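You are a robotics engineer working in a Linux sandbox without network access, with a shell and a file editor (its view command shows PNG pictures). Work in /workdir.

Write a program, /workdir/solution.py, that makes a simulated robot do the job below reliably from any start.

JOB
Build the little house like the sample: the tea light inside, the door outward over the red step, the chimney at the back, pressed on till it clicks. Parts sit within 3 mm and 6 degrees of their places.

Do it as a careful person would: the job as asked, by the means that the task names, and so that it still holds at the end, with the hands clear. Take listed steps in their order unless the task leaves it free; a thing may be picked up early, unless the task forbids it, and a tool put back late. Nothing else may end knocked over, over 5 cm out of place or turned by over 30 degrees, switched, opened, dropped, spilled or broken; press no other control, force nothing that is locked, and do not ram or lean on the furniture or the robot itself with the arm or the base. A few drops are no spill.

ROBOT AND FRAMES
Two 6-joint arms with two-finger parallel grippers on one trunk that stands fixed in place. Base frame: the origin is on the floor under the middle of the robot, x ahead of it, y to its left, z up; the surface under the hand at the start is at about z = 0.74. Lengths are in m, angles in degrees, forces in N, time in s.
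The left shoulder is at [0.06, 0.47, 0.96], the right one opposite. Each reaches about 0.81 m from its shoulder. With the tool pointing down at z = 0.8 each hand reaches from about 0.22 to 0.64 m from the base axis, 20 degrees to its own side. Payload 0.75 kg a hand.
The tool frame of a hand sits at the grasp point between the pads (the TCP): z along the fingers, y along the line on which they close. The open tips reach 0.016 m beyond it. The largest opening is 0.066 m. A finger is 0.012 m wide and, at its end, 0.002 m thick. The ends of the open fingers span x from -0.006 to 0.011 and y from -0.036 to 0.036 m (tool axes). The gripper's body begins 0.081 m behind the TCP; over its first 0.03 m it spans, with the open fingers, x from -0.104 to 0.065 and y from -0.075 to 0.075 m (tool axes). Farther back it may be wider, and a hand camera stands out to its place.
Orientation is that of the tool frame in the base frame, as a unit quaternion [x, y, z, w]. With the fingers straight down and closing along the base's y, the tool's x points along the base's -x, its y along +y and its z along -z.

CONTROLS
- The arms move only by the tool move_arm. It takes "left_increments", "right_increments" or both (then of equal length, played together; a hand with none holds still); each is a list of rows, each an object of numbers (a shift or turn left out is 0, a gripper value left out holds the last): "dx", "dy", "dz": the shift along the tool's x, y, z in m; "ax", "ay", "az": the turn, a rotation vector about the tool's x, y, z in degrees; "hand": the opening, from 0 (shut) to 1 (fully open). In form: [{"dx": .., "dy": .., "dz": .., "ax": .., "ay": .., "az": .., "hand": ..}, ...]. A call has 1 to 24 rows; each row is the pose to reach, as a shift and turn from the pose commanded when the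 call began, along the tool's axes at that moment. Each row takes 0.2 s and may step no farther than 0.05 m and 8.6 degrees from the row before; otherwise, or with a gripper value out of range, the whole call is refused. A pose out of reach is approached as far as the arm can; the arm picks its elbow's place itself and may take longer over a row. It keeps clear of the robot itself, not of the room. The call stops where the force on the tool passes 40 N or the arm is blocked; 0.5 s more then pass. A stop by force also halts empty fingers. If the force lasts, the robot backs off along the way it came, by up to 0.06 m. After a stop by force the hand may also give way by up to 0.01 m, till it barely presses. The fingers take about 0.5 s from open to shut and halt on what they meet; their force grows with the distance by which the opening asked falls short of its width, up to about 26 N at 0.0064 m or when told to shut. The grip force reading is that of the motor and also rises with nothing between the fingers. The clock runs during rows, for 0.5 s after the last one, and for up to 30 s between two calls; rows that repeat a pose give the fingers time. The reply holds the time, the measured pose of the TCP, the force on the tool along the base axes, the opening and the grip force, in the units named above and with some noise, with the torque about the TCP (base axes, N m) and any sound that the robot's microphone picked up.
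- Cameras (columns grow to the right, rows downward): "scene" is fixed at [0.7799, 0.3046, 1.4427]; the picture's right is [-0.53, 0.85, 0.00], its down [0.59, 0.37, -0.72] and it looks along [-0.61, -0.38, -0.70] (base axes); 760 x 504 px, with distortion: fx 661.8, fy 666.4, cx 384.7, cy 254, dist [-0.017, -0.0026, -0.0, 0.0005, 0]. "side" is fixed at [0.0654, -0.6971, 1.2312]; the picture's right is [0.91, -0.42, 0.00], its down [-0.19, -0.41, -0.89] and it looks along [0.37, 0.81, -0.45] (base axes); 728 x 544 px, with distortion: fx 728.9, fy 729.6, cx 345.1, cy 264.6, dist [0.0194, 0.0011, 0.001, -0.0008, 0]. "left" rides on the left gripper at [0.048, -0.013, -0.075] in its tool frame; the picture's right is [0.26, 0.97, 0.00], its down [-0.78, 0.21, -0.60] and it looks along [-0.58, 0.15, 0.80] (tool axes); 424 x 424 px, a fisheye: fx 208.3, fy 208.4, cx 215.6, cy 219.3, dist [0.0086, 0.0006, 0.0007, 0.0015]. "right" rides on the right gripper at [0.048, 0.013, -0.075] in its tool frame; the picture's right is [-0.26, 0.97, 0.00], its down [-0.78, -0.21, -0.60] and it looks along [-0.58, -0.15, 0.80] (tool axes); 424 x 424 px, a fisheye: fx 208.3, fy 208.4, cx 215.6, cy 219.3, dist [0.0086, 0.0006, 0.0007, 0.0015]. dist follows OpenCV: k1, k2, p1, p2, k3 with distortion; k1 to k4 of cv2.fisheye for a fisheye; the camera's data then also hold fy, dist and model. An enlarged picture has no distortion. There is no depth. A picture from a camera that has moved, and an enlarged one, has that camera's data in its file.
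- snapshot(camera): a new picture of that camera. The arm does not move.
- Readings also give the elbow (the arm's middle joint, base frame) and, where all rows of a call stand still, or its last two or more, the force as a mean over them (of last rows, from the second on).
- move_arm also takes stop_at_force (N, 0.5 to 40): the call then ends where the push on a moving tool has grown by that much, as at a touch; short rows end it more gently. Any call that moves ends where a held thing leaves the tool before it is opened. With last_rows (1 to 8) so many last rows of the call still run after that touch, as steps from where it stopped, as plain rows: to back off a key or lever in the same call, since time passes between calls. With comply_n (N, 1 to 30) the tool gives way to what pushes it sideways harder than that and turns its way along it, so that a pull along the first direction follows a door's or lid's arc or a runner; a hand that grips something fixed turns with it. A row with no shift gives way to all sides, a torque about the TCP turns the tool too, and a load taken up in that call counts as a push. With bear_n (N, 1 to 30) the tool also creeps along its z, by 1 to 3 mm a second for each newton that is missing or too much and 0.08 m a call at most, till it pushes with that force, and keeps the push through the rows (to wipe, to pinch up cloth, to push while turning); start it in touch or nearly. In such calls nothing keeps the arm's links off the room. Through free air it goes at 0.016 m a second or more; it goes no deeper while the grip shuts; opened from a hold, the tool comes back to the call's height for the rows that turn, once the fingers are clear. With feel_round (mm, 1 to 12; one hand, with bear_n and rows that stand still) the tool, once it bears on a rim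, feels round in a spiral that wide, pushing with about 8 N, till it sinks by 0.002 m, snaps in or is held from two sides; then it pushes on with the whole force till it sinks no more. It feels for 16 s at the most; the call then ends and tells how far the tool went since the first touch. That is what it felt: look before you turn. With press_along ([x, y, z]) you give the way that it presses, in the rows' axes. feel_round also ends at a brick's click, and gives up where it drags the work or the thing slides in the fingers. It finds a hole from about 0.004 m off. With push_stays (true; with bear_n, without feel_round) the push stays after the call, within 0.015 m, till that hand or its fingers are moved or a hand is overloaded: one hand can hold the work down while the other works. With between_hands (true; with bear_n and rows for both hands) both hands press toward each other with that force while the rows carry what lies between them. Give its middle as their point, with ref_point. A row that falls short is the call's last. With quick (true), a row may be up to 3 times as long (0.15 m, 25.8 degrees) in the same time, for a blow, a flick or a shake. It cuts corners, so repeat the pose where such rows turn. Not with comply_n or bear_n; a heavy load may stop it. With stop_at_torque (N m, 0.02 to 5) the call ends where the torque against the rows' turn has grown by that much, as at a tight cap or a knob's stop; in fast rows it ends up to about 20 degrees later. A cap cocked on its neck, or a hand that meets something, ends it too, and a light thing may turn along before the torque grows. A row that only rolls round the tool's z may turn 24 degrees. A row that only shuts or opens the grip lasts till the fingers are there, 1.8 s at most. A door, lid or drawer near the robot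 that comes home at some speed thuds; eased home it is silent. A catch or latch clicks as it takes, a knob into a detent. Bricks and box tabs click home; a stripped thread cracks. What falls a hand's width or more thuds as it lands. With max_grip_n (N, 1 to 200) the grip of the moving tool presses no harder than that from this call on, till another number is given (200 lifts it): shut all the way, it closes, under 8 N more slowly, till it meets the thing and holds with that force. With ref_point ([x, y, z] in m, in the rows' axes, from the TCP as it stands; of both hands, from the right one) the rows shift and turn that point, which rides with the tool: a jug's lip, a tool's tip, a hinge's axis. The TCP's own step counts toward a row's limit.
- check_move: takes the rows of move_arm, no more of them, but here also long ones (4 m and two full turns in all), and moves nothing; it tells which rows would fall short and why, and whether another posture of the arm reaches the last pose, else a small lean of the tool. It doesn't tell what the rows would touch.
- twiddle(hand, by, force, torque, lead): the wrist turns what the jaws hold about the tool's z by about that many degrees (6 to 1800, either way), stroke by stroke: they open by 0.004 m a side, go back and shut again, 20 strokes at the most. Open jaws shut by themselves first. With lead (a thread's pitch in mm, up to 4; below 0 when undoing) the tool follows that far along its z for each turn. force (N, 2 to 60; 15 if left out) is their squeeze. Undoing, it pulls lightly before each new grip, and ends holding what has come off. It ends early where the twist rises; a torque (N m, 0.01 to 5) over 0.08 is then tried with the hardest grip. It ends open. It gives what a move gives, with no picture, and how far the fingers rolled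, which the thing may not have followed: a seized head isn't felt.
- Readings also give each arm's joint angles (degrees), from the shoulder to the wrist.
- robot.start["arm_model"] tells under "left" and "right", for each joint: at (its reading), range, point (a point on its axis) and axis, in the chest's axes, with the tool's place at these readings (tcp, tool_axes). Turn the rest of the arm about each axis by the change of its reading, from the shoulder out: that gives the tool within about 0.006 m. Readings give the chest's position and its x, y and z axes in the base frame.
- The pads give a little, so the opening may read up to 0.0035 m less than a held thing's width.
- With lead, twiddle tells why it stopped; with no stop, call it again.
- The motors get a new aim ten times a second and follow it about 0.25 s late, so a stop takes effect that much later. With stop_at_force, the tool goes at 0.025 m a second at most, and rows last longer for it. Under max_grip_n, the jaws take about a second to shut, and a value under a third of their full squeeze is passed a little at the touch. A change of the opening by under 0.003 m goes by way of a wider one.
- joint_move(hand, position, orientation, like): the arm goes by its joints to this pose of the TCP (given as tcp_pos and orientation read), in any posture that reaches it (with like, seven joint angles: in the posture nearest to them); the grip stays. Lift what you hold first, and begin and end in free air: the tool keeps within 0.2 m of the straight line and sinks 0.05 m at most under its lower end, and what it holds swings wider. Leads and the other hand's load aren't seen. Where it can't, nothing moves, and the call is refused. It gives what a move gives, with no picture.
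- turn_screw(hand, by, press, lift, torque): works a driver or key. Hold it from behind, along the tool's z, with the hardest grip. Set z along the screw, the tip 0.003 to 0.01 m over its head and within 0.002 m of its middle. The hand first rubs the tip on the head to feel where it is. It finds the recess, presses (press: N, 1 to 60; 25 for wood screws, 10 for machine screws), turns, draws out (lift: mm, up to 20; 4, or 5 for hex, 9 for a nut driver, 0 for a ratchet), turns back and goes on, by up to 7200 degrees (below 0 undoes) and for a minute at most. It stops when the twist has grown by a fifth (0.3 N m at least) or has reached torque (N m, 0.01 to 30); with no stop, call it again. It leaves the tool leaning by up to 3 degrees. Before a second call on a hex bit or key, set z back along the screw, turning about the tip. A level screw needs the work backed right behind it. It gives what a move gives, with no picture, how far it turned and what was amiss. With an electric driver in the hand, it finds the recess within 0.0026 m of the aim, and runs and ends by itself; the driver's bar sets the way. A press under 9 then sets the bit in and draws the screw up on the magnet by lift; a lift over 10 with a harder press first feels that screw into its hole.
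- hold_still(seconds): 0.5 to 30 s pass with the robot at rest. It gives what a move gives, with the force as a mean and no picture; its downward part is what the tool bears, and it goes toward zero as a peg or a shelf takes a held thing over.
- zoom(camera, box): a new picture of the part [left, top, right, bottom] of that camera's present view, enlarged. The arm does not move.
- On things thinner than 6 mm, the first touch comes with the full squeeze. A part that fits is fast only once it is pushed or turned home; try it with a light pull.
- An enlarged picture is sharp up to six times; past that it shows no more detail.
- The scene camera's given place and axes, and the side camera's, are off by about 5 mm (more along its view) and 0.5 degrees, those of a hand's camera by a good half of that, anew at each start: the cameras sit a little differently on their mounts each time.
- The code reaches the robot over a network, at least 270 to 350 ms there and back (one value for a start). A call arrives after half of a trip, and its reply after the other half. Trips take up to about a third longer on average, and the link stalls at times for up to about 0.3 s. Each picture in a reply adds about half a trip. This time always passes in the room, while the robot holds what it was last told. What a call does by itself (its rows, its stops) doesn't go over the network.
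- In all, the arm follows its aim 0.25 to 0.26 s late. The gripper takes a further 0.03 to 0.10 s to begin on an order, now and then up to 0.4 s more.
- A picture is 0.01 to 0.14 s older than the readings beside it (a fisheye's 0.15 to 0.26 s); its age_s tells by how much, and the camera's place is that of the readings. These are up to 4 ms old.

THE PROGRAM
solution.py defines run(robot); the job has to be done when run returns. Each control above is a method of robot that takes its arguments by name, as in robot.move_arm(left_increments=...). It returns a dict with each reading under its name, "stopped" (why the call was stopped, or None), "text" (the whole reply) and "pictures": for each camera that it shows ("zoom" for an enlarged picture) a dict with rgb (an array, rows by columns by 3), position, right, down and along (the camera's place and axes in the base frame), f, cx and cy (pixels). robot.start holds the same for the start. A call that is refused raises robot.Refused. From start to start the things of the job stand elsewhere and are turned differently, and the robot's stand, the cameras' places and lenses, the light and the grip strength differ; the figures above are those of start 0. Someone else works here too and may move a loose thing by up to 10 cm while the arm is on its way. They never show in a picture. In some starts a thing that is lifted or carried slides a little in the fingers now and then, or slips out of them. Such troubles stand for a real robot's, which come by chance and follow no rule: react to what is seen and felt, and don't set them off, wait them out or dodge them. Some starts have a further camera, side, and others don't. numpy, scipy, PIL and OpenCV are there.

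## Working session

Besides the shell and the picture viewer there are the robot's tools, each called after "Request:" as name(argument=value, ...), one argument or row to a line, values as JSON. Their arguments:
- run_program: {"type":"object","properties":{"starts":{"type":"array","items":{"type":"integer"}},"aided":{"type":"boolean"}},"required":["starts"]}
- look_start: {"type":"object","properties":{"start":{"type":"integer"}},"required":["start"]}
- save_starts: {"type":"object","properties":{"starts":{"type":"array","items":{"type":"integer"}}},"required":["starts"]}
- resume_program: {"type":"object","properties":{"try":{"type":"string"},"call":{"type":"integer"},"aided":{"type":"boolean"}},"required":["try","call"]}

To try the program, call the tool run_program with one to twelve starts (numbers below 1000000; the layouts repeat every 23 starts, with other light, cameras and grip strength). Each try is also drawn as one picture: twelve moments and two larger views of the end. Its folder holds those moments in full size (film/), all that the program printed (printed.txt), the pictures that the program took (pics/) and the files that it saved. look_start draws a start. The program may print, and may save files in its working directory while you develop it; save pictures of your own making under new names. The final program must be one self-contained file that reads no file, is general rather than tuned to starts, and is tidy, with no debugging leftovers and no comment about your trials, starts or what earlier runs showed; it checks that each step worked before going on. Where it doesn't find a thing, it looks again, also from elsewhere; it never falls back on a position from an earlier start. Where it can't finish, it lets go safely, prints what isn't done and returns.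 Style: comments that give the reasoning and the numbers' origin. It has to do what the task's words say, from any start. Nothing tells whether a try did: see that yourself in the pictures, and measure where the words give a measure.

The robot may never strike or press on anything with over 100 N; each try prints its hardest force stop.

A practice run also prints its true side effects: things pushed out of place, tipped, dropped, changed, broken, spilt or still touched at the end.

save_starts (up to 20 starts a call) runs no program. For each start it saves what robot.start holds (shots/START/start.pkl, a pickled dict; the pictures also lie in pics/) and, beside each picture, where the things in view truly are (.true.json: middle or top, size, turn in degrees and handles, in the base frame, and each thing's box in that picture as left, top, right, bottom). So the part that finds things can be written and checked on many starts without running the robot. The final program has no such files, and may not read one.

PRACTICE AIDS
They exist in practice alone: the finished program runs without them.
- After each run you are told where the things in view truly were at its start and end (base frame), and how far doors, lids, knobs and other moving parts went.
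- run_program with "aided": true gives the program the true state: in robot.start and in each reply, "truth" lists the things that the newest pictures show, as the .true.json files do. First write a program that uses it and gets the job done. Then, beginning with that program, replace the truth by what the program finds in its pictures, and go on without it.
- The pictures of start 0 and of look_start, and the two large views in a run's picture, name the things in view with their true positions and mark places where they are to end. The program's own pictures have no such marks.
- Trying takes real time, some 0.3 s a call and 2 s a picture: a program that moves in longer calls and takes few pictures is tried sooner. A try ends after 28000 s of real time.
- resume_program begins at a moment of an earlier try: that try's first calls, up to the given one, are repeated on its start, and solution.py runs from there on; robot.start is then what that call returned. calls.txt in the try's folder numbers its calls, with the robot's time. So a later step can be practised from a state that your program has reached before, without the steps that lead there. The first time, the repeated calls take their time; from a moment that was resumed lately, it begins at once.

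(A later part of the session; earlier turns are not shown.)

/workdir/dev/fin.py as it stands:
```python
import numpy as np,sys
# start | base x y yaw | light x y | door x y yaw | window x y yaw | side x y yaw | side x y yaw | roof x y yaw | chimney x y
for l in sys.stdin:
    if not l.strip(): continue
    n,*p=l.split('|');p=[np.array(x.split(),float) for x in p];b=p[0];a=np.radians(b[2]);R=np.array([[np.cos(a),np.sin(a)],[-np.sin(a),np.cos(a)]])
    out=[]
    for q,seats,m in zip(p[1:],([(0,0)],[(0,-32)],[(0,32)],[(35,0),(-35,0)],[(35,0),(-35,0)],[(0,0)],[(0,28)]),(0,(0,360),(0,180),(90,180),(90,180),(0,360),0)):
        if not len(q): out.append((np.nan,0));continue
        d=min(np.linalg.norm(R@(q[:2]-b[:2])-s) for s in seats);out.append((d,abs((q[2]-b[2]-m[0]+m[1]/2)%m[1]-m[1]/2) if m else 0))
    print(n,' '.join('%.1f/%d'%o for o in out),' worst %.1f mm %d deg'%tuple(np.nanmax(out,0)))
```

Request:
run_program(
  starts=[212,213,214,215,216,217,218,219,220,221,222,223],
)

```text
start 212: the program ran to its end; ended at 788 s after 385 calls; force stops 0; side effects: none; picture: runs/039_start212/film.png
truly, at the start (base frame, m): house base middle [0.471, -0.036, 0.754], turned 15.0 degrees; battery tea light middle [0.326, -0.063, 0.758], turned 139.0 degrees; door gable middle [0.371, 0.138, 0.801], turned -7.0 degrees; window gable middle [0.38, 0.214, 0.801], turned -7.0 degrees; side wall middle [0.376, 0.176, 0.782], turned -7.0 degrees; side wall middle [0.366, 0.101, 0.782], turned -7.0 degrees; house roof middle [0.441, -0.176, 0.777], turned -83.0 degrees; chimney middle [0.231, 0.012, 0.752], turned 12.0 degrees; parts holder middle [0.373, 0.157, 0.748], turned -97.0 degrees; sample card middle [0.299, -0.315, 0.752], turned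 -90.0 degrees; finished house middle [0.449, -0.341, 0.823], turned -85.0 degrees; blue rag middle [0.589, 0.216, 0.743], its own corners [[0.507, 0.286, 0.743], [0.519, 0.139, 0.743], [0.665, 0.147, 0.746], [0.654, 0.294, 0.743]], 100% lying open
truly, at the end (base frame, m): house base middle [0.405, -0.005, 0.754], turned 3.0 degrees; battery tea light middle [0.405, -0.006, 0.776], turned 104.0 degrees; door gable middle [0.407, -0.038, 0.811], turned 3.0 degrees; window gable middle [0.403, 0.027, 0.811], turned 3.0 degrees; side wall middle [0.37, -0.007, 0.792], turned -88.0 degrees; side wall middle [0.44, -0.004, 0.792], turned -87.0 degrees; house roof middle [0.405, -0.006, 0.856], turned 3.0 degrees; chimney middle [0.403, 0.022, 0.894], turned 135.0 degrees; staff middle [0.425, -0.537, 0.817], turned -90.0 degrees; sample card middle [0.299, -0.315, 0.752], turned -90.0 degrees; finished house middle [0.449, -0.341, 0.823], turned -85.0 degrees; hat bobble middle [0.28, -0.55, 0.749], turned -90.0 degrees; toy drum middle [0.34, -0.55, 0.752], turned -90.0 degrees; nutcracker arm middle [0.425, -0.585, 0.78], turned -90.0 degrees; nutcracker body middle [0.315, -0.65, 0.778], turned -100.0 degrees; parts holder middle [0.425, -0.585, 0.754], turned -90.0 degrees
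Trouble: the tea light is not where it was.
The house is built.

start 213: the program ran to its end; ended at 745 s after 357 calls; force stops 0; side effects: none; picture: runs/039_start213/film.png
truly, at the start (base frame, m): house base middle [0.467, -0.264, 0.754], turned -115.0 degrees; battery tea light middle [0.369, -0.127, 0.758], turned -102.0 degrees; door gable middle [0.355, -0.005, 0.801], turned -7.0 degrees; window gable middle [0.365, 0.071, 0.801], turned -7.0 degrees; side wall middle [0.36, 0.033, 0.782], turned -7.0 degrees; side wall middle [0.35, -0.042, 0.782], turned -7.0 degrees; house roof middle [0.313, -0.347, 0.777], turned -93.0 degrees; chimney middle [0.293, -0.147, 0.752], turned 177.0 degrees; parts holder middle [0.358, 0.014, 0.748], turned -97.0 degrees; finished house middle [0.457, -0.504, 0.823], turned -70.0 degrees; sample card middle [0.299, -0.465, 0.752], turned -90.0 degrees; blue rag middle [0.589, 0.066, 0.743], its own corners [[0.507, 0.136, 0.743], [0.519, -0.011, 0.743], [0.665, -0.003, 0.746], [0.654, 0.144, 0.743]], 100% lying open; staff middle [0.425, -0.687, 0.817], turned -90.0 degrees; toy drum middle [0.34, -0.7, 0.752], turned -90.0 degrees; hat bobble middle [0.28, -0.7, 0.749], turned -90.0 degrees; nutcracker arm middle [0.425, -0.735, 0.78], turned -90.0 degrees
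truly, at the end (base frame, m): house base middle [0.467, -0.264, 0.754], turned -115.0 degrees; battery tea light middle [0.467, -0.264, 0.776], turned -125.0 degrees; door gable middle [0.437, -0.25, 0.811], turned -115.0 degrees; window gable middle [0.496, -0.278, 0.811], turned 65.0 degrees; side wall middle [0.481, -0.232, 0.792], turned -25.0 degrees; side wall middle [0.451, -0.295, 0.792], turned -25.0 degrees; house roof middle [0.467, -0.264, 0.855], turned -115.0 degrees; chimney middle [0.493, -0.276, 0.894], turned 149.0 degrees; sample card middle [0.299, -0.465, 0.752], turned -90.0 degrees; finished house middle [0.457, -0.504, 0.823], turned -70.0 degrees; staff middle [0.425, -0.687, 0.817], turned -90.0 degrees; hat bobble middle [0.28, -0.7, 0.749], turned -90.0 degrees; toy drum middle [0.34, -0.7, 0.752], turned -90.0 degrees; nutcracker arm middle [0.425, -0.735, 0.78], turned -90.0 degrees
The house is built.

start 214: the program ran to its end; ended at 876 s after 403 calls; force stops 0; side effects: none; picture: runs/039_start214/film.png
truly, at the start (base frame, m): house base middle [0.487, -0.021, 0.754], turned -86.0 degrees; battery tea light middle [0.355, 0.001, 0.758], turned -109.0 degrees; door gable middle [0.363, 0.142, 0.801], turned -7.0 degrees; window gable middle [0.373, 0.218, 0.801], turned -7.0 degrees; side wall middle [0.368, 0.18, 0.782], turned -7.0 degrees; side wall middle [0.358, 0.104, 0.782], turned -7.0 degrees; house roof middle [0.416, -0.164, 0.777], turned -176.0 degrees; chimney middle [0.306, -0.035, 0.752], turned -2.0 degrees; parts holder middle [0.366, 0.161, 0.748], turned -97.0 degrees; sample card middle [0.349, -0.315, 0.752], turned -90.0 degrees; finished house middle [0.52, -0.331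, 0.823], turned -69.0 degrees; blue rag middle [0.639, 0.216, 0.743], its own corners [[0.557, 0.286, 0.743], [0.569, 0.139, 0.743], [0.715, 0.147, 0.746], [0.704, 0.294, 0.743]], 100% lying open
truly, at the end (base frame, m): house base middle [0.408, -0.011, 0.754], turned -87.0 degrees; battery tea light middle [0.407, -0.011, 0.776], turned -141.0 degrees; door gable middle [0.376, -0.013, 0.811], turned -87.0 degrees; window gable middle [0.44, -0.009, 0.811], turned -87.0 degrees; side wall middle [0.406, 0.024, 0.792], turned 3.0 degrees; side wall middle [0.41, -0.046, 0.792], turned 3.0 degrees; house roof middle [0.409, -0.011, 0.855], turned -87.0 degrees; chimney middle [0.437, -0.009, 0.894], turned 93.0 degrees; staff middle [0.475, -0.537, 0.817], turned -90.0 degrees; sample card middle [0.349, -0.315, 0.752], turned -90.0 degrees; hat bobble middle [0.33, -0.55, 0.749], turned -90.0 degrees; toy drum middle [0.39, -0.55, 0.752], turned -90.0 degrees; finished house middle [0.52, -0.331, 0.823], turned -69.0 degrees; nutcracker arm middle [0.475, -0.585, 0.78], turned -90.0 degrees; nutcracker body middle [0.365, -0.65, 0.778], turned -100.0 degrees; parts holder middle [0.475, -0.585, 0.754], turned -90.0 degrees
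Trouble: the fingers missed the base.
The house is built.

start 215: the program ran to its end; ended at 824 s after 372 calls; force stops 0; side effects: none; picture: runs/039_start215/film.png
truly, at the start (base frame, m): house base middle [0.453, -0.005, 0.754], turned -175.0 degrees; battery tea light middle [0.285, -0.006, 0.758], turned -63.0 degrees; door gable middle [0.365, 0.167, 0.801], turned -17.0 degrees; window gable middle [0.386, 0.24, 0.801], turned -17.0 degrees; side wall middle [0.376, 0.204, 0.782], turned -17.0 degrees; side wall middle [0.354, 0.131, 0.782], turned -17.0 degrees; house roof middle [0.327, -0.132, 0.777], turned -90.0 degrees; chimney middle [0.344, 0.029, 0.752], turned 91.0 degrees; finished house middle [0.415, -0.294, 0.823], turned -76.0 degrees; sample card middle [0.299, -0.265, 0.752], turned -90.0 degrees; parts holder middle [0.37, 0.185, 0.748], turned -107.0 degrees; blue rag middle [0.589, 0.266, 0.743], its own corners [[0.507, 0.336, 0.743], [0.519, 0.189, 0.743], [0.665, 0.197, 0.746], [0.654, 0.344, 0.743]], 100% lying open; staff middle [0.425, -0.487, 0.817], turned -90.0 degrees
truly, at the end (base frame, m): house base middle [0.453, -0.005, 0.754], turned -175.0 degrees; battery tea light middle [0.453, -0.006, 0.776], turned -143.0 degrees; door gable middle [0.45, 0.026, 0.811], turned -176.0 degrees; window gable middle [0.455, -0.037, 0.811], turned 4.0 degrees; side wall middle [0.488, -0.003, 0.792], turned -85.0 degrees; side wall middle [0.418, -0.008, 0.792], turned -85.0 degrees; house roof middle [0.453, -0.005, 0.855], turned -175.0 degrees; chimney middle [0.455, -0.033, 0.894], turned 96.0 degrees; staff middle [0.425, -0.487, 0.817], turned -90.0 degrees; toy drum middle [0.34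, -0.5, 0.752], turned -90.0 degrees; hat bobble middle [0.28, -0.5, 0.749], turned -90.0 degrees; finished house middle [0.415, -0.294, 0.823], turned -76.0 degrees; nutcracker arm middle [0.425, -0.535, 0.78], turned -90.0 degrees; nutcracker body middle [0.315, -0.6, 0.778], turned -100.0 degrees; nutcracker arm middle [0.425, -0.583, 0.78], turned -90.0 degrees; sample card middle [0.299, -0.265, 0.752], turned -90.0 degrees
The house is built.

start 216: the program ran to its end; ended at 829 s after 377 calls; force stops 0; side effects: none; picture: runs/039_start216/film.png
truly, at the start (base frame, m): house base middle [0.56, -0.076, 0.754], turned -179.0 degrees; battery tea light middle [0.414, -0.071, 0.758], turned -100.0 degrees; door gable middle [0.528, 0.122, 0.801], turned -15.0 degrees; window gable middle [0.548, 0.196, 0.801], turned -15.0 degrees; side wall middle [0.538, 0.159, 0.782], turned -15.0 degrees; side wall middle [0.518, 0.085, 0.782], turned -15.0 degrees; house roof middle [0.38, -0.179, 0.777], turned 11.0 degrees; chimney middle [0.512, -0.214, 0.752], turned -169.0 degrees; parts holder middle [0.533, 0.141, 0.748], turned -105.0 degrees; sample card middle [0.399, -0.315, 0.752], turned -90.0 degrees
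truly, at the end (base frame, m): house base middle [0.426, -0.007, 0.754], turned 179.0 degrees; battery tea light middle [0.427, -0.008, 0.776], turned -43.0 degrees; door gable middle [0.427, 0.025, 0.811], turned 179.0 degrees; window gable middle [0.426, -0.039, 0.811], turned -2.0 degrees; side wall middle [0.461, -0.008, 0.792], turned -91.0 degrees; side wall middle [0.391, -0.006, 0.792], turned -91.0 degrees; house roof middle [0.426, -0.006, 0.856], turned 179.0 degrees; chimney middle [0.426, -0.034, 0.894], turned 8.0 degrees; sample card middle [0.399, -0.315, 0.752], turned -90.0 degrees; hat bobble middle [0.38, -0.55, 0.749], turned -90.0 degrees; staff middle [0.525, -0.537, 0.817], turned -90.0 degrees; toy drum middle [0.44, -0.55, 0.752], turned -90.0 degrees; nutcracker body middle [0.415, -0.65, 0.778], turned -100.0 degrees; nutcracker arm middle [0.525, -0.585, 0.78], turned -90.0 degrees; finished house middle [0.574, -0.326, 0.823], turned -75.0 degrees; parts holder middle [0.525, -0.585, 0.754], turned -90.0 degrees
The house is built.

start 217: the program ran to its end; ended at 1192 s after 541 calls; force stops 0; side effects: none; picture: runs/039_start217/film.png
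truly, at the start (base frame, m): house base middle [0.572, -0.103, 0.754], turned 18.0 degrees; battery tea light middle [0.408, -0.064, 0.758], turned -39.0 degrees; door gable middle [0.489, 0.079, 0.801], turned 9.0 degrees; window gable middle [0.477, 0.154, 0.801], turned 9.0 degrees; side wall middle [0.483, 0.117, 0.782], turned 9.0 degrees; side wall middle [0.495, 0.042, 0.782], turned 9.0 degrees; house roof middle [0.428, -0.229, 0.777], turned -89.0 degrees; chimney middle [0.361, -0.15, 0.752], turned -88.0 degrees; parts holder middle [0.486, 0.098, 0.748], turned -81.0 degrees; sample card middle [0.399, -0.365, 0.752], turned -90.0 degrees; finished house middle [0.546, -0.402, 0.823], turned -70.0 degrees; blue rag middle [0.689, 0.166, 0.743], its own corners [[0.607, 0.236, 0.743], [0.619, 0.089, 0.743], [0.765, 0.097, 0.746], [0.754, 0.244, 0.743]], 100% lying open
truly, at the end (base frame, m): house base middle [0.428, -0.048, 0.754], turned -33.0 degrees; battery tea light middle [0.428, -0.048, 0.776], turned -102.0 degrees; door gable middle [0.411, -0.076, 0.811], turned -33.0 degrees; window gable middle [0.445, -0.021, 0.811], turned -33.0 degrees; side wall middle [0.399, -0.029, 0.792], turned -123.0 degrees; side wall middle [0.457, -0.067, 0.792], turned 57.0 degrees; house roof middle [0.428, -0.049, 0.856], turned -32.0 degrees; chimney middle [0.443, -0.025, 0.894], turned -119.0 degrees; sample card middle [0.399, -0.365, 0.752], turned -90.0 degrees; staff middle [0.525, -0.587, 0.817], turned -90.0 degrees; hat bobble middle [0.38, -0.6, 0.749], turned -90.0 degrees; finished house middle [0.546, -0.402, 0.823], turned -70.0 degrees; toy drum middle [0.44, -0.6, 0.752], turned -90.0 degrees; nutcracker body middle [0.415, -0.7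, 0.778], turned -100.0 degrees; nutcracker arm middle [0.525, -0.635, 0.78], turned -90.0 degrees; parts holder middle [0.525, -0.635, 0.754], turned -90.0 degrees
Trouble: the roof slipped out of the fingers.
The house is built.

start 218: the program ran to its end; ended at 807 s after 385 calls; force stops 0; side effects: none; picture: runs/039_start218/film.png
truly, at the start (base frame, m): house base middle [0.469, -0.159, 0.754], turned -44.0 degrees; battery tea light middle [0.234, 0.042, 0.758], turned 146.0 degrees; door gable middle [0.368, 0.065, 0.801], turned -27.0 degrees; window gable middle [0.402, 0.133, 0.801], turned -27.0 degrees; side wall middle [0.385, 0.099, 0.782], turned -27.0 degrees; side wall middle [0.351, 0.031, 0.782], turned -27.0 degrees; house roof middle [0.294, -0.248, 0.777], turned -101.0 degrees; chimney middle [0.306, -0.049, 0.752], turned -107.0 degrees; parts holder middle [0.377, 0.082, 0.748], turned -117.0 degrees; finished house middle [0.462, -0.377, 0.823], turned -76.0 degrees; sample card middle [0.299, -0.365, 0.752], turned -90.0 degrees; blue rag middle [0.589, 0.166, 0.743], its own corners [[0.507, 0.236, 0.743], [0.519, 0.089, 0.743], [0.665, 0.097, 0.746], [0.654, 0.244, 0.743]], 100% lying open; staff middle [0.425, -0.587, 0.817], turned -90.0 degrees
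truly, at the end (base frame, m): house base middle [0.387, -0.107, 0.754], turned -35.0 degrees; battery tea light middle [0.387, -0.107, 0.776], turned 21.0 degrees; door gable middle [0.368, -0.133, 0.811], turned -35.0 degrees; window gable middle [0.405, -0.081, 0.811], turned -35.0 degrees; side wall middle [0.357, -0.087, 0.792], turned -125.0 degrees; side wall middle [0.415, -0.127, 0.792], turned 55.0 degrees; house roof middle [0.387, -0.107, 0.855], turned -35.0 degrees; chimney middle [0.403, -0.084, 0.894], turned -54.0 degrees; staff middle [0.425, -0.587, 0.817], turned -90.0 degrees; sample card middle [0.299, -0.365, 0.752], turned -90.0 degrees; finished house middle [0.462, -0.377, 0.823], turned -76.0 degrees; hat bobble middle [0.28, -0.6, 0.749], turned -90.0 degrees; toy drum middle [0.34, -0.6, 0.752], turned -90.0 degrees; nutcracker arm middle [0.425, -0.635, 0.78], turned -90.0 degrees; parts holder middle [0.425, -0.635, 0.754], turned -90.0 degrees; nutcracker body middle [0.315, -0.7, 0.778], turned -100.0 degrees
The house is built.

start 219: the program ran to its end; ended at 823 s after 378 calls; force stops 0; side effects: none; picture: runs/039_start219/film.png
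truly, at the start (base frame, m): house base middle [0.425, -0.023, 0.754], turned -33.0 degrees; battery tea light middle [0.306, -0.056, 0.758], turned -178.0 degrees; door gable middle [0.465, 0.143, 0.801], turned 13.0 degrees; window gable middle [0.449, 0.217, 0.801], turned 13.0 degrees; side wall middle [0.457, 0.18, 0.782], turned 13.0 degrees; side wall middle [0.473, 0.106, 0.782], turned 13.0 degrees; house roof middle [0.385, -0.172, 0.777], turned -85.0 degrees; chimney middle [0.298, -0.147, 0.752], turned -42.0 degrees; parts holder middle [0.461, 0.162, 0.748], turned -77.0 degrees; sample card middle [0.349, -0.315, 0.752], turned -90.0 degrees; finished house middle [0.464, -0.329, 0.823], turned -116.0 degrees; blue rag middle [0.639, 0.216, 0.743], its own corners [[0.557, 0.286, 0.743], [0.569, 0.139, 0.743], [0.715, 0.147, 0.746], [0.704, 0.294, 0.743]], 100% lying open
truly, at the end (base frame, m): house base middle [0.42, -0.02, 0.754], turned -15.0 degrees; battery tea light middle [0.42, -0.019, 0.776], turned -164.0 degrees; door gable middle [0.411, -0.051, 0.811], turned -15.0 degrees; window gable middle [0.428, 0.011, 0.811], turned -15.0 degrees; side wall middle [0.386, -0.011, 0.792], turned -105.0 degrees; side wall middle [0.453, -0.029, 0.792], turned -105.0 degrees; house roof middle [0.42, -0.019, 0.855], turned -15.0 degrees; chimney middle [0.427, 0.008, 0.894], turned -118.0 degrees; staff middle [0.475, -0.537, 0.817], turned -90.0 degrees; sample card middle [0.349, -0.315, 0.752], turned -90.0 degrees; hat bobble middle [0.33, -0.55, 0.749], turned -90.0 degrees; finished house middle [0.464, -0.329, 0.823], turned -116.0 degrees; toy drum middle [0.39, -0.55, 0.752], turned -90.0 degrees; nutcracker arm middle [0.475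, -0.585, 0.78], turned -90.0 degrees; nutcracker body middle [0.365, -0.65, 0.778], turned -100.0 degrees; parts holder middle [0.475, -0.585, 0.754], turned -90.0 degrees
The house is built.

start 220: the program ran to its end; ended at 1134 s after 525 calls; force stops 0; side effects: none; picture: runs/039_start220/film.png
truly, at the start (base frame, m): house base middle [0.513, -0.042, 0.754], turned -63.0 degrees; battery tea light middle [0.368, -0.09, 0.758], turned -60.0 degrees; door gable middle [0.417, 0.126, 0.801], turned -27.0 degrees; window gable middle [0.451, 0.194, 0.801], turned -27.0 degrees; side wall middle [0.434, 0.16, 0.782], turned -27.0 degrees; side wall middle [0.4, 0.092, 0.782], turned -27.0 degrees; house roof middle [0.374, -0.195, 0.777], turned 90.0 degrees; chimney middle [0.367, 0.004, 0.752], turned -101.0 degrees; parts holder middle [0.426, 0.143, 0.748], turned -117.0 degrees; sample card middle [0.349, -0.315, 0.752], turned -90.0 degrees; finished house middle [0.516, -0.255, 0.823], turned -114.0 degrees; blue rag middle [0.639, 0.216, 0.743], its own corners [[0.557, 0.286, 0.743], [0.569, 0.139, 0.743], [0.715, 0.147, 0.746], [0.704, 0.294, 0.743]], 100% lying open
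truly, at the end (base frame, m): house base middle [0.439, -0.04, 0.754], turned -100.0 degrees; battery tea light middle [0.44, -0.04, 0.776], turned -97.0 degrees; door gable middle [0.408, -0.034, 0.811], turned -100.0 degrees; window gable middle [0.472, -0.046, 0.811], turned -100.0 degrees; side wall middle [0.446, -0.005, 0.792], turned -10.0 degrees; side wall middle [0.433, -0.074, 0.792], turned -10.0 degrees; house roof middle [0.44, -0.04, 0.856], turned -100.0 degrees; chimney middle [0.467, -0.045, 0.894], turned -21.0 degrees; staff middle [0.475, -0.537, 0.817], turned -90.0 degrees; sample card middle [0.349, -0.315, 0.752], turned -90.0 degrees; hat bobble middle [0.33, -0.55, 0.749], turned -90.0 degrees; toy drum middle [0.39, -0.55, 0.752], turned -90.0 degrees; nutcracker arm middle [0.475, -0.585, 0.78], turned -90.0 degrees; nutcracker body middle [0.365, -0.65, 0.778], turned -100.0 degrees; parts holder middle [0.475, -0.585, 0.754], turned -90.0 degrees; finished house middle [0.516, -0.255, 0.823], turned -114.0 degrees
The house is built.

start 221: the program ran to its end; ended at 903 s after 436 calls; force stops 0; side effects: none; picture: runs/039_start221/film.png
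truly, at the start (base frame, m): house base middle [0.455, 0.017, 0.754], turned 156.0 degrees; battery tea light middle [0.273, 0.039, 0.758], turned 54.0 degrees; door gable middle [0.366, 0.176, 0.801], turned 21.0 degrees; window gable middle [0.34, 0.247, 0.801], turned 21.0 degrees; side wall middle [0.353, 0.212, 0.782], turned 21.0 degrees; side wall middle [0.38, 0.14, 0.782], turned 21.0 degrees; house roof middle [0.295, -0.112, 0.777], turned 102.0 degrees; chimney middle [0.407, -0.1, 0.752], turned -13.0 degrees; parts holder middle [0.36, 0.194, 0.748], turned -69.0 degrees; blue rag middle [0.589, 0.266, 0.743], its own corners [[0.507, 0.336, 0.743], [0.519, 0.189, 0.743], [0.665, 0.197, 0.746], [0.654, 0.344, 0.743]], 100% lying open; sample card middle [0.299, -0.265, 0.752], turned -90.0 degrees; finished house middle [0.468, -0.262, 0.823], turned -55.0 degrees
truly, at the end (base frame, m): house base middle [0.393, 0.014, 0.754], turned 168.0 degrees; battery tea light middle [0.394, 0.014, 0.776], turned 162.0 degrees; door gable middle [0.4, 0.046, 0.811], turned 168.0 degrees; window gable middle [0.386, -0.017, 0.811], turned -13.0 degrees; side wall middle [0.427, 0.007, 0.792], turned -102.0 degrees; side wall middle [0.359, 0.022, 0.792], turned -102.0 degrees; house roof middle [0.393, 0.014, 0.855], turned 168.0 degrees; chimney middle [0.387, -0.013, 0.894], turned -26.0 degrees; staff middle [0.425, -0.487, 0.817], turned -90.0 degrees; hat bobble middle [0.28, -0.5, 0.749], turned -90.0 degrees; toy drum middle [0.34, -0.5, 0.752], turned -90.0 degrees; nutcracker arm middle [0.425, -0.535, 0.78], turned -90.0 degrees; nutcracker body middle [0.315, -0.6, 0.778], turned -100.0 degrees; sample card middle [0.299, -0.265, 0.752],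 turned -90.0 degrees; nutcracker arm middle [0.425, -0.583, 0.78], turned -90.0 degrees; parts holder middle [0.425, -0.535, 0.754], turned -90.0 degrees
The house is built.

start 222: the program ran to its end; ended at 939 s after 441 calls; force stops 0; side effects: none; picture: runs/039_start222/film.png
truly, at the start (base frame, m): house base middle [0.415, -0.064, 0.754], turned -68.0 degrees; battery tea light middle [0.27, 0.006, 0.758], turned 110.0 degrees; door gable middle [0.382, 0.098, 0.801], turned 2.0 degrees; window gable middle [0.379, 0.173, 0.801], turned 2.0 degrees; side wall middle [0.38, 0.136, 0.782], turned 2.0 degrees; side wall middle [0.383, 0.06, 0.782], turned 2.0 degrees; house roof middle [0.295, -0.236, 0.777], turned -84.0 degrees; chimney middle [0.266, -0.132, 0.752], turned -33.0 degrees; finished house middle [0.452, -0.276, 0.823], turned -93.0 degrees; parts holder middle [0.381, 0.117, 0.748], turned -88.0 degrees; sample card middle [0.299, -0.365, 0.752], turned -90.0 degrees
truly, at the end (base frame, m): house base middle [0.392, -0.061, 0.754], turned -69.0 degrees; battery tea light middle [0.393, -0.061, 0.776], turned -19.0 degrees; door gable middle [0.362, -0.073, 0.811], turned -68.0 degrees; window gable middle [0.422, -0.05, 0.811], turned -68.0 degrees; side wall middle [0.379, -0.029, 0.792], turned 22.0 degrees; side wall middle [0.405, -0.094, 0.792], turned 22.0 degrees; house roof middle [0.391, -0.062, 0.856], turned -69.0 degrees; chimney middle [0.417, -0.052, 0.894], turned -160.0 degrees; staff middle [0.425, -0.587, 0.817], turned -90.0 degrees; sample card middle [0.299, -0.365, 0.752], turned -90.0 degrees; finished house middle [0.452, -0.276, 0.823], turned -93.0 degrees; toy drum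 middle [0.34, -0.6, 0.752], turned -90.0 degrees; hat bobble middle [0.28, -0.6, 0.749], turned -90.0 degrees; nutcracker arm middle [0.425, -0.635, 0.78], turned -90.0 degrees; parts holder middle [0.425, -0.635, 0.754], turned -90.0 degrees; nutcracker body middle [0.315, -0.7, 0.778], turned -100.0 degrees
Trouble: the roof slipped out of the fingers.
The house is built.

start 223: the program ran to its end; ended at 1091 s after 524 calls; force stops 0; side effects: none; picture: runs/039_start223/film.png
truly, at the start (base frame, m): house base middle [0.431, -0.015, 0.754], turned -89.0 degrees; battery tea light middle [0.285, 0.006, 0.758], turned 157.0 degrees; door gable middle [0.29, 0.138, 0.801], turned 4.0 degrees; window gable middle [0.285, 0.214, 0.801], turned 4.0 degrees; side wall middle [0.288, 0.176, 0.782], turned 4.0 degrees; side wall middle [0.293, 0.1, 0.782], turned 4.0 degrees; house roof middle [0.397, -0.171, 0.777], turned -176.0 degrees; chimney middle [0.338, -0.03, 0.752], turned -110.0 degrees; blue rag middle [0.589, 0.216, 0.743], its own corners [[0.507, 0.286, 0.743], [0.519, 0.139, 0.743], [0.665, 0.147, 0.746], [0.654, 0.294, 0.743]], 100% lying open; parts holder middle [0.289, 0.157, 0.748], turned -86.0 degrees; sample card middle [0.299, -0.315, 0.752], turned -90.0 degrees; finished house middle [0.474, -0.339, 0.823], turned -83.0 degrees; pine shelf block middle [0.762, 0.225, 0.749], turned -94.0 degrees
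truly, at the end (base frame, m): house base middle [0.43, -0.017, 0.754], turned -89.0 degrees; battery tea light middle [0.43, -0.016, 0.776], turned 51.0 degrees; door gable middle [0.398, -0.017, 0.811], turned -89.0 degrees; window gable middle [0.462, -0.016, 0.811], turned -88.0 degrees; side wall middle [0.429, 0.018, 0.792], turned 1.0 degrees; side wall middle [0.43, -0.052, 0.792], turned 1.0 degrees; house roof middle [0.43, -0.016, 0.856], turned -89.0 degrees; chimney middle [0.458, -0.016, 0.894], turned -108.0 degrees; staff middle [0.425, -0.537, 0.817], turned -90.0 degrees; sample card middle [0.299, -0.315, 0.752], turned -90.0 degrees; hat bobble middle [0.28, -0.55, 0.749], turned -90.0 degrees; toy drum middle [0.34, -0.55, 0.752], turned -90.0 degrees; finished house middle [0.474, -0.339, 0.823], turned -83.0 degrees; nutcracker arm middle [0.425, -0.585, 0.78], turned -90.0 degrees; nutcracker body middle [0.315, -0.65, 0.778], turned -100.0 degrees; parts holder middle [0.425, -0.585, 0.754], turned -90.0 degrees
Trouble: the tea light is not where it was.
The house is built.
```

```bash
cd /workdir && python3 dev/fin.py <<'EOF' | awk '{print $1,$9,$10,$11,$12,$13}' | tr '\n' ';'
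212|405 -5 3|405 -6|407 -38 3|403 27 3|370 -7 -88|440 -4 -87|405 -6 3|403 22
213|467 -264 -115|467 -264|437 -250 -115|496 -278 65|481 -232 -25|451 -295 -25|467 -264 -115|493 -276
214|408 -11 -87|407 -11|376 -13 -87|440 -9 -87|406 24 3|410 -46 3|409 -11 -87|437 -9
215|453 -5 -175|453 -6|450 26 -176|455 -37 4|488 -3 -85|418 -8 -85|453 -5 -175|455 -33
216|426 -7 179|427 -8|427 25 179|426 -39 -2|461 -8 -91|391 -6 -91|426 -6 179|426 -34
217|428 -48 -33|428 -48|411 -76 -33|445 -21 -33|399 -29 -123|457 -67 57|428 -49 -32|443 -25
218|387 -107 -35|387 -107|368 -133 -35|405 -81 -35|357 -87 -125|415 -127 55|387 -107 -35|403 -84
219|420 -20 -15|420 -19|411 -51 -15|428 11 -15|386 -11 -105|453 -29 -105|420 -19 -15|427 8
220|439 -40 -100|440 -40|408 -34 -100|472 -46 -100|446 -5 -10|433 -74 -10|440 -40 -100|467 -45
221|393 14 168|394 14|400 46 168|386 -17 -13|427 7 -102|359 22 -102|393 14 168|387 -13
222|392 -61 -69|393 -61|362 -73 -68|422 -50 -68|379 -29 22|405 -94 22|391 -62 -69|417 -52
223|430 -17 -89|430 -16|398 -17 -89|462 -16 -88|429 18 1|430 -52 1|430 -16 -89|458 -16
EOF
python3 - <<'EOF'
import cv2,numpy as np,glob
rows=[]
for n,ks in ((217,(7,8,9,11)),(222,(8,9,10,11)),(212,(0,2,3,11)),(223,(0,2,3,11))):
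    fs=sorted(glob.glob(f'/workdir/runs/039_start{n}/film/*.png'));r=[]
    for k in ks:
        im=cv2.resize(cv2.imread(fs[k]),(380,252),interpolation=cv2.INTER_AREA);cv2.putText(im,f'{n} '+fs[k].split('_')[-1][:-4],(4,16),0,.55,(0,255,255),1);r.append(im)
    rows.append(np.hstack(r))
cv2.imwrite('/workdir/dev/m.png',np.vstack(rows))
EOF
```

```text
212 worst 1.1 mm 1 deg;213 worst 1.4 mm 0 deg;214 worst 1.2 mm 0 deg;215 worst 1.1 mm 1 deg;216 worst 1.4 mm 1 deg;217 worst 1.2 mm 1 deg;218 worst 1.3 mm 0 deg;219 worst 1.0 mm 0 deg;220 worst 1.6 mm 0 deg;221 worst 1.0 mm 1 deg;222 worst 1.5 mm 1 deg;223 worst 1.0 mm 1 deg;
```

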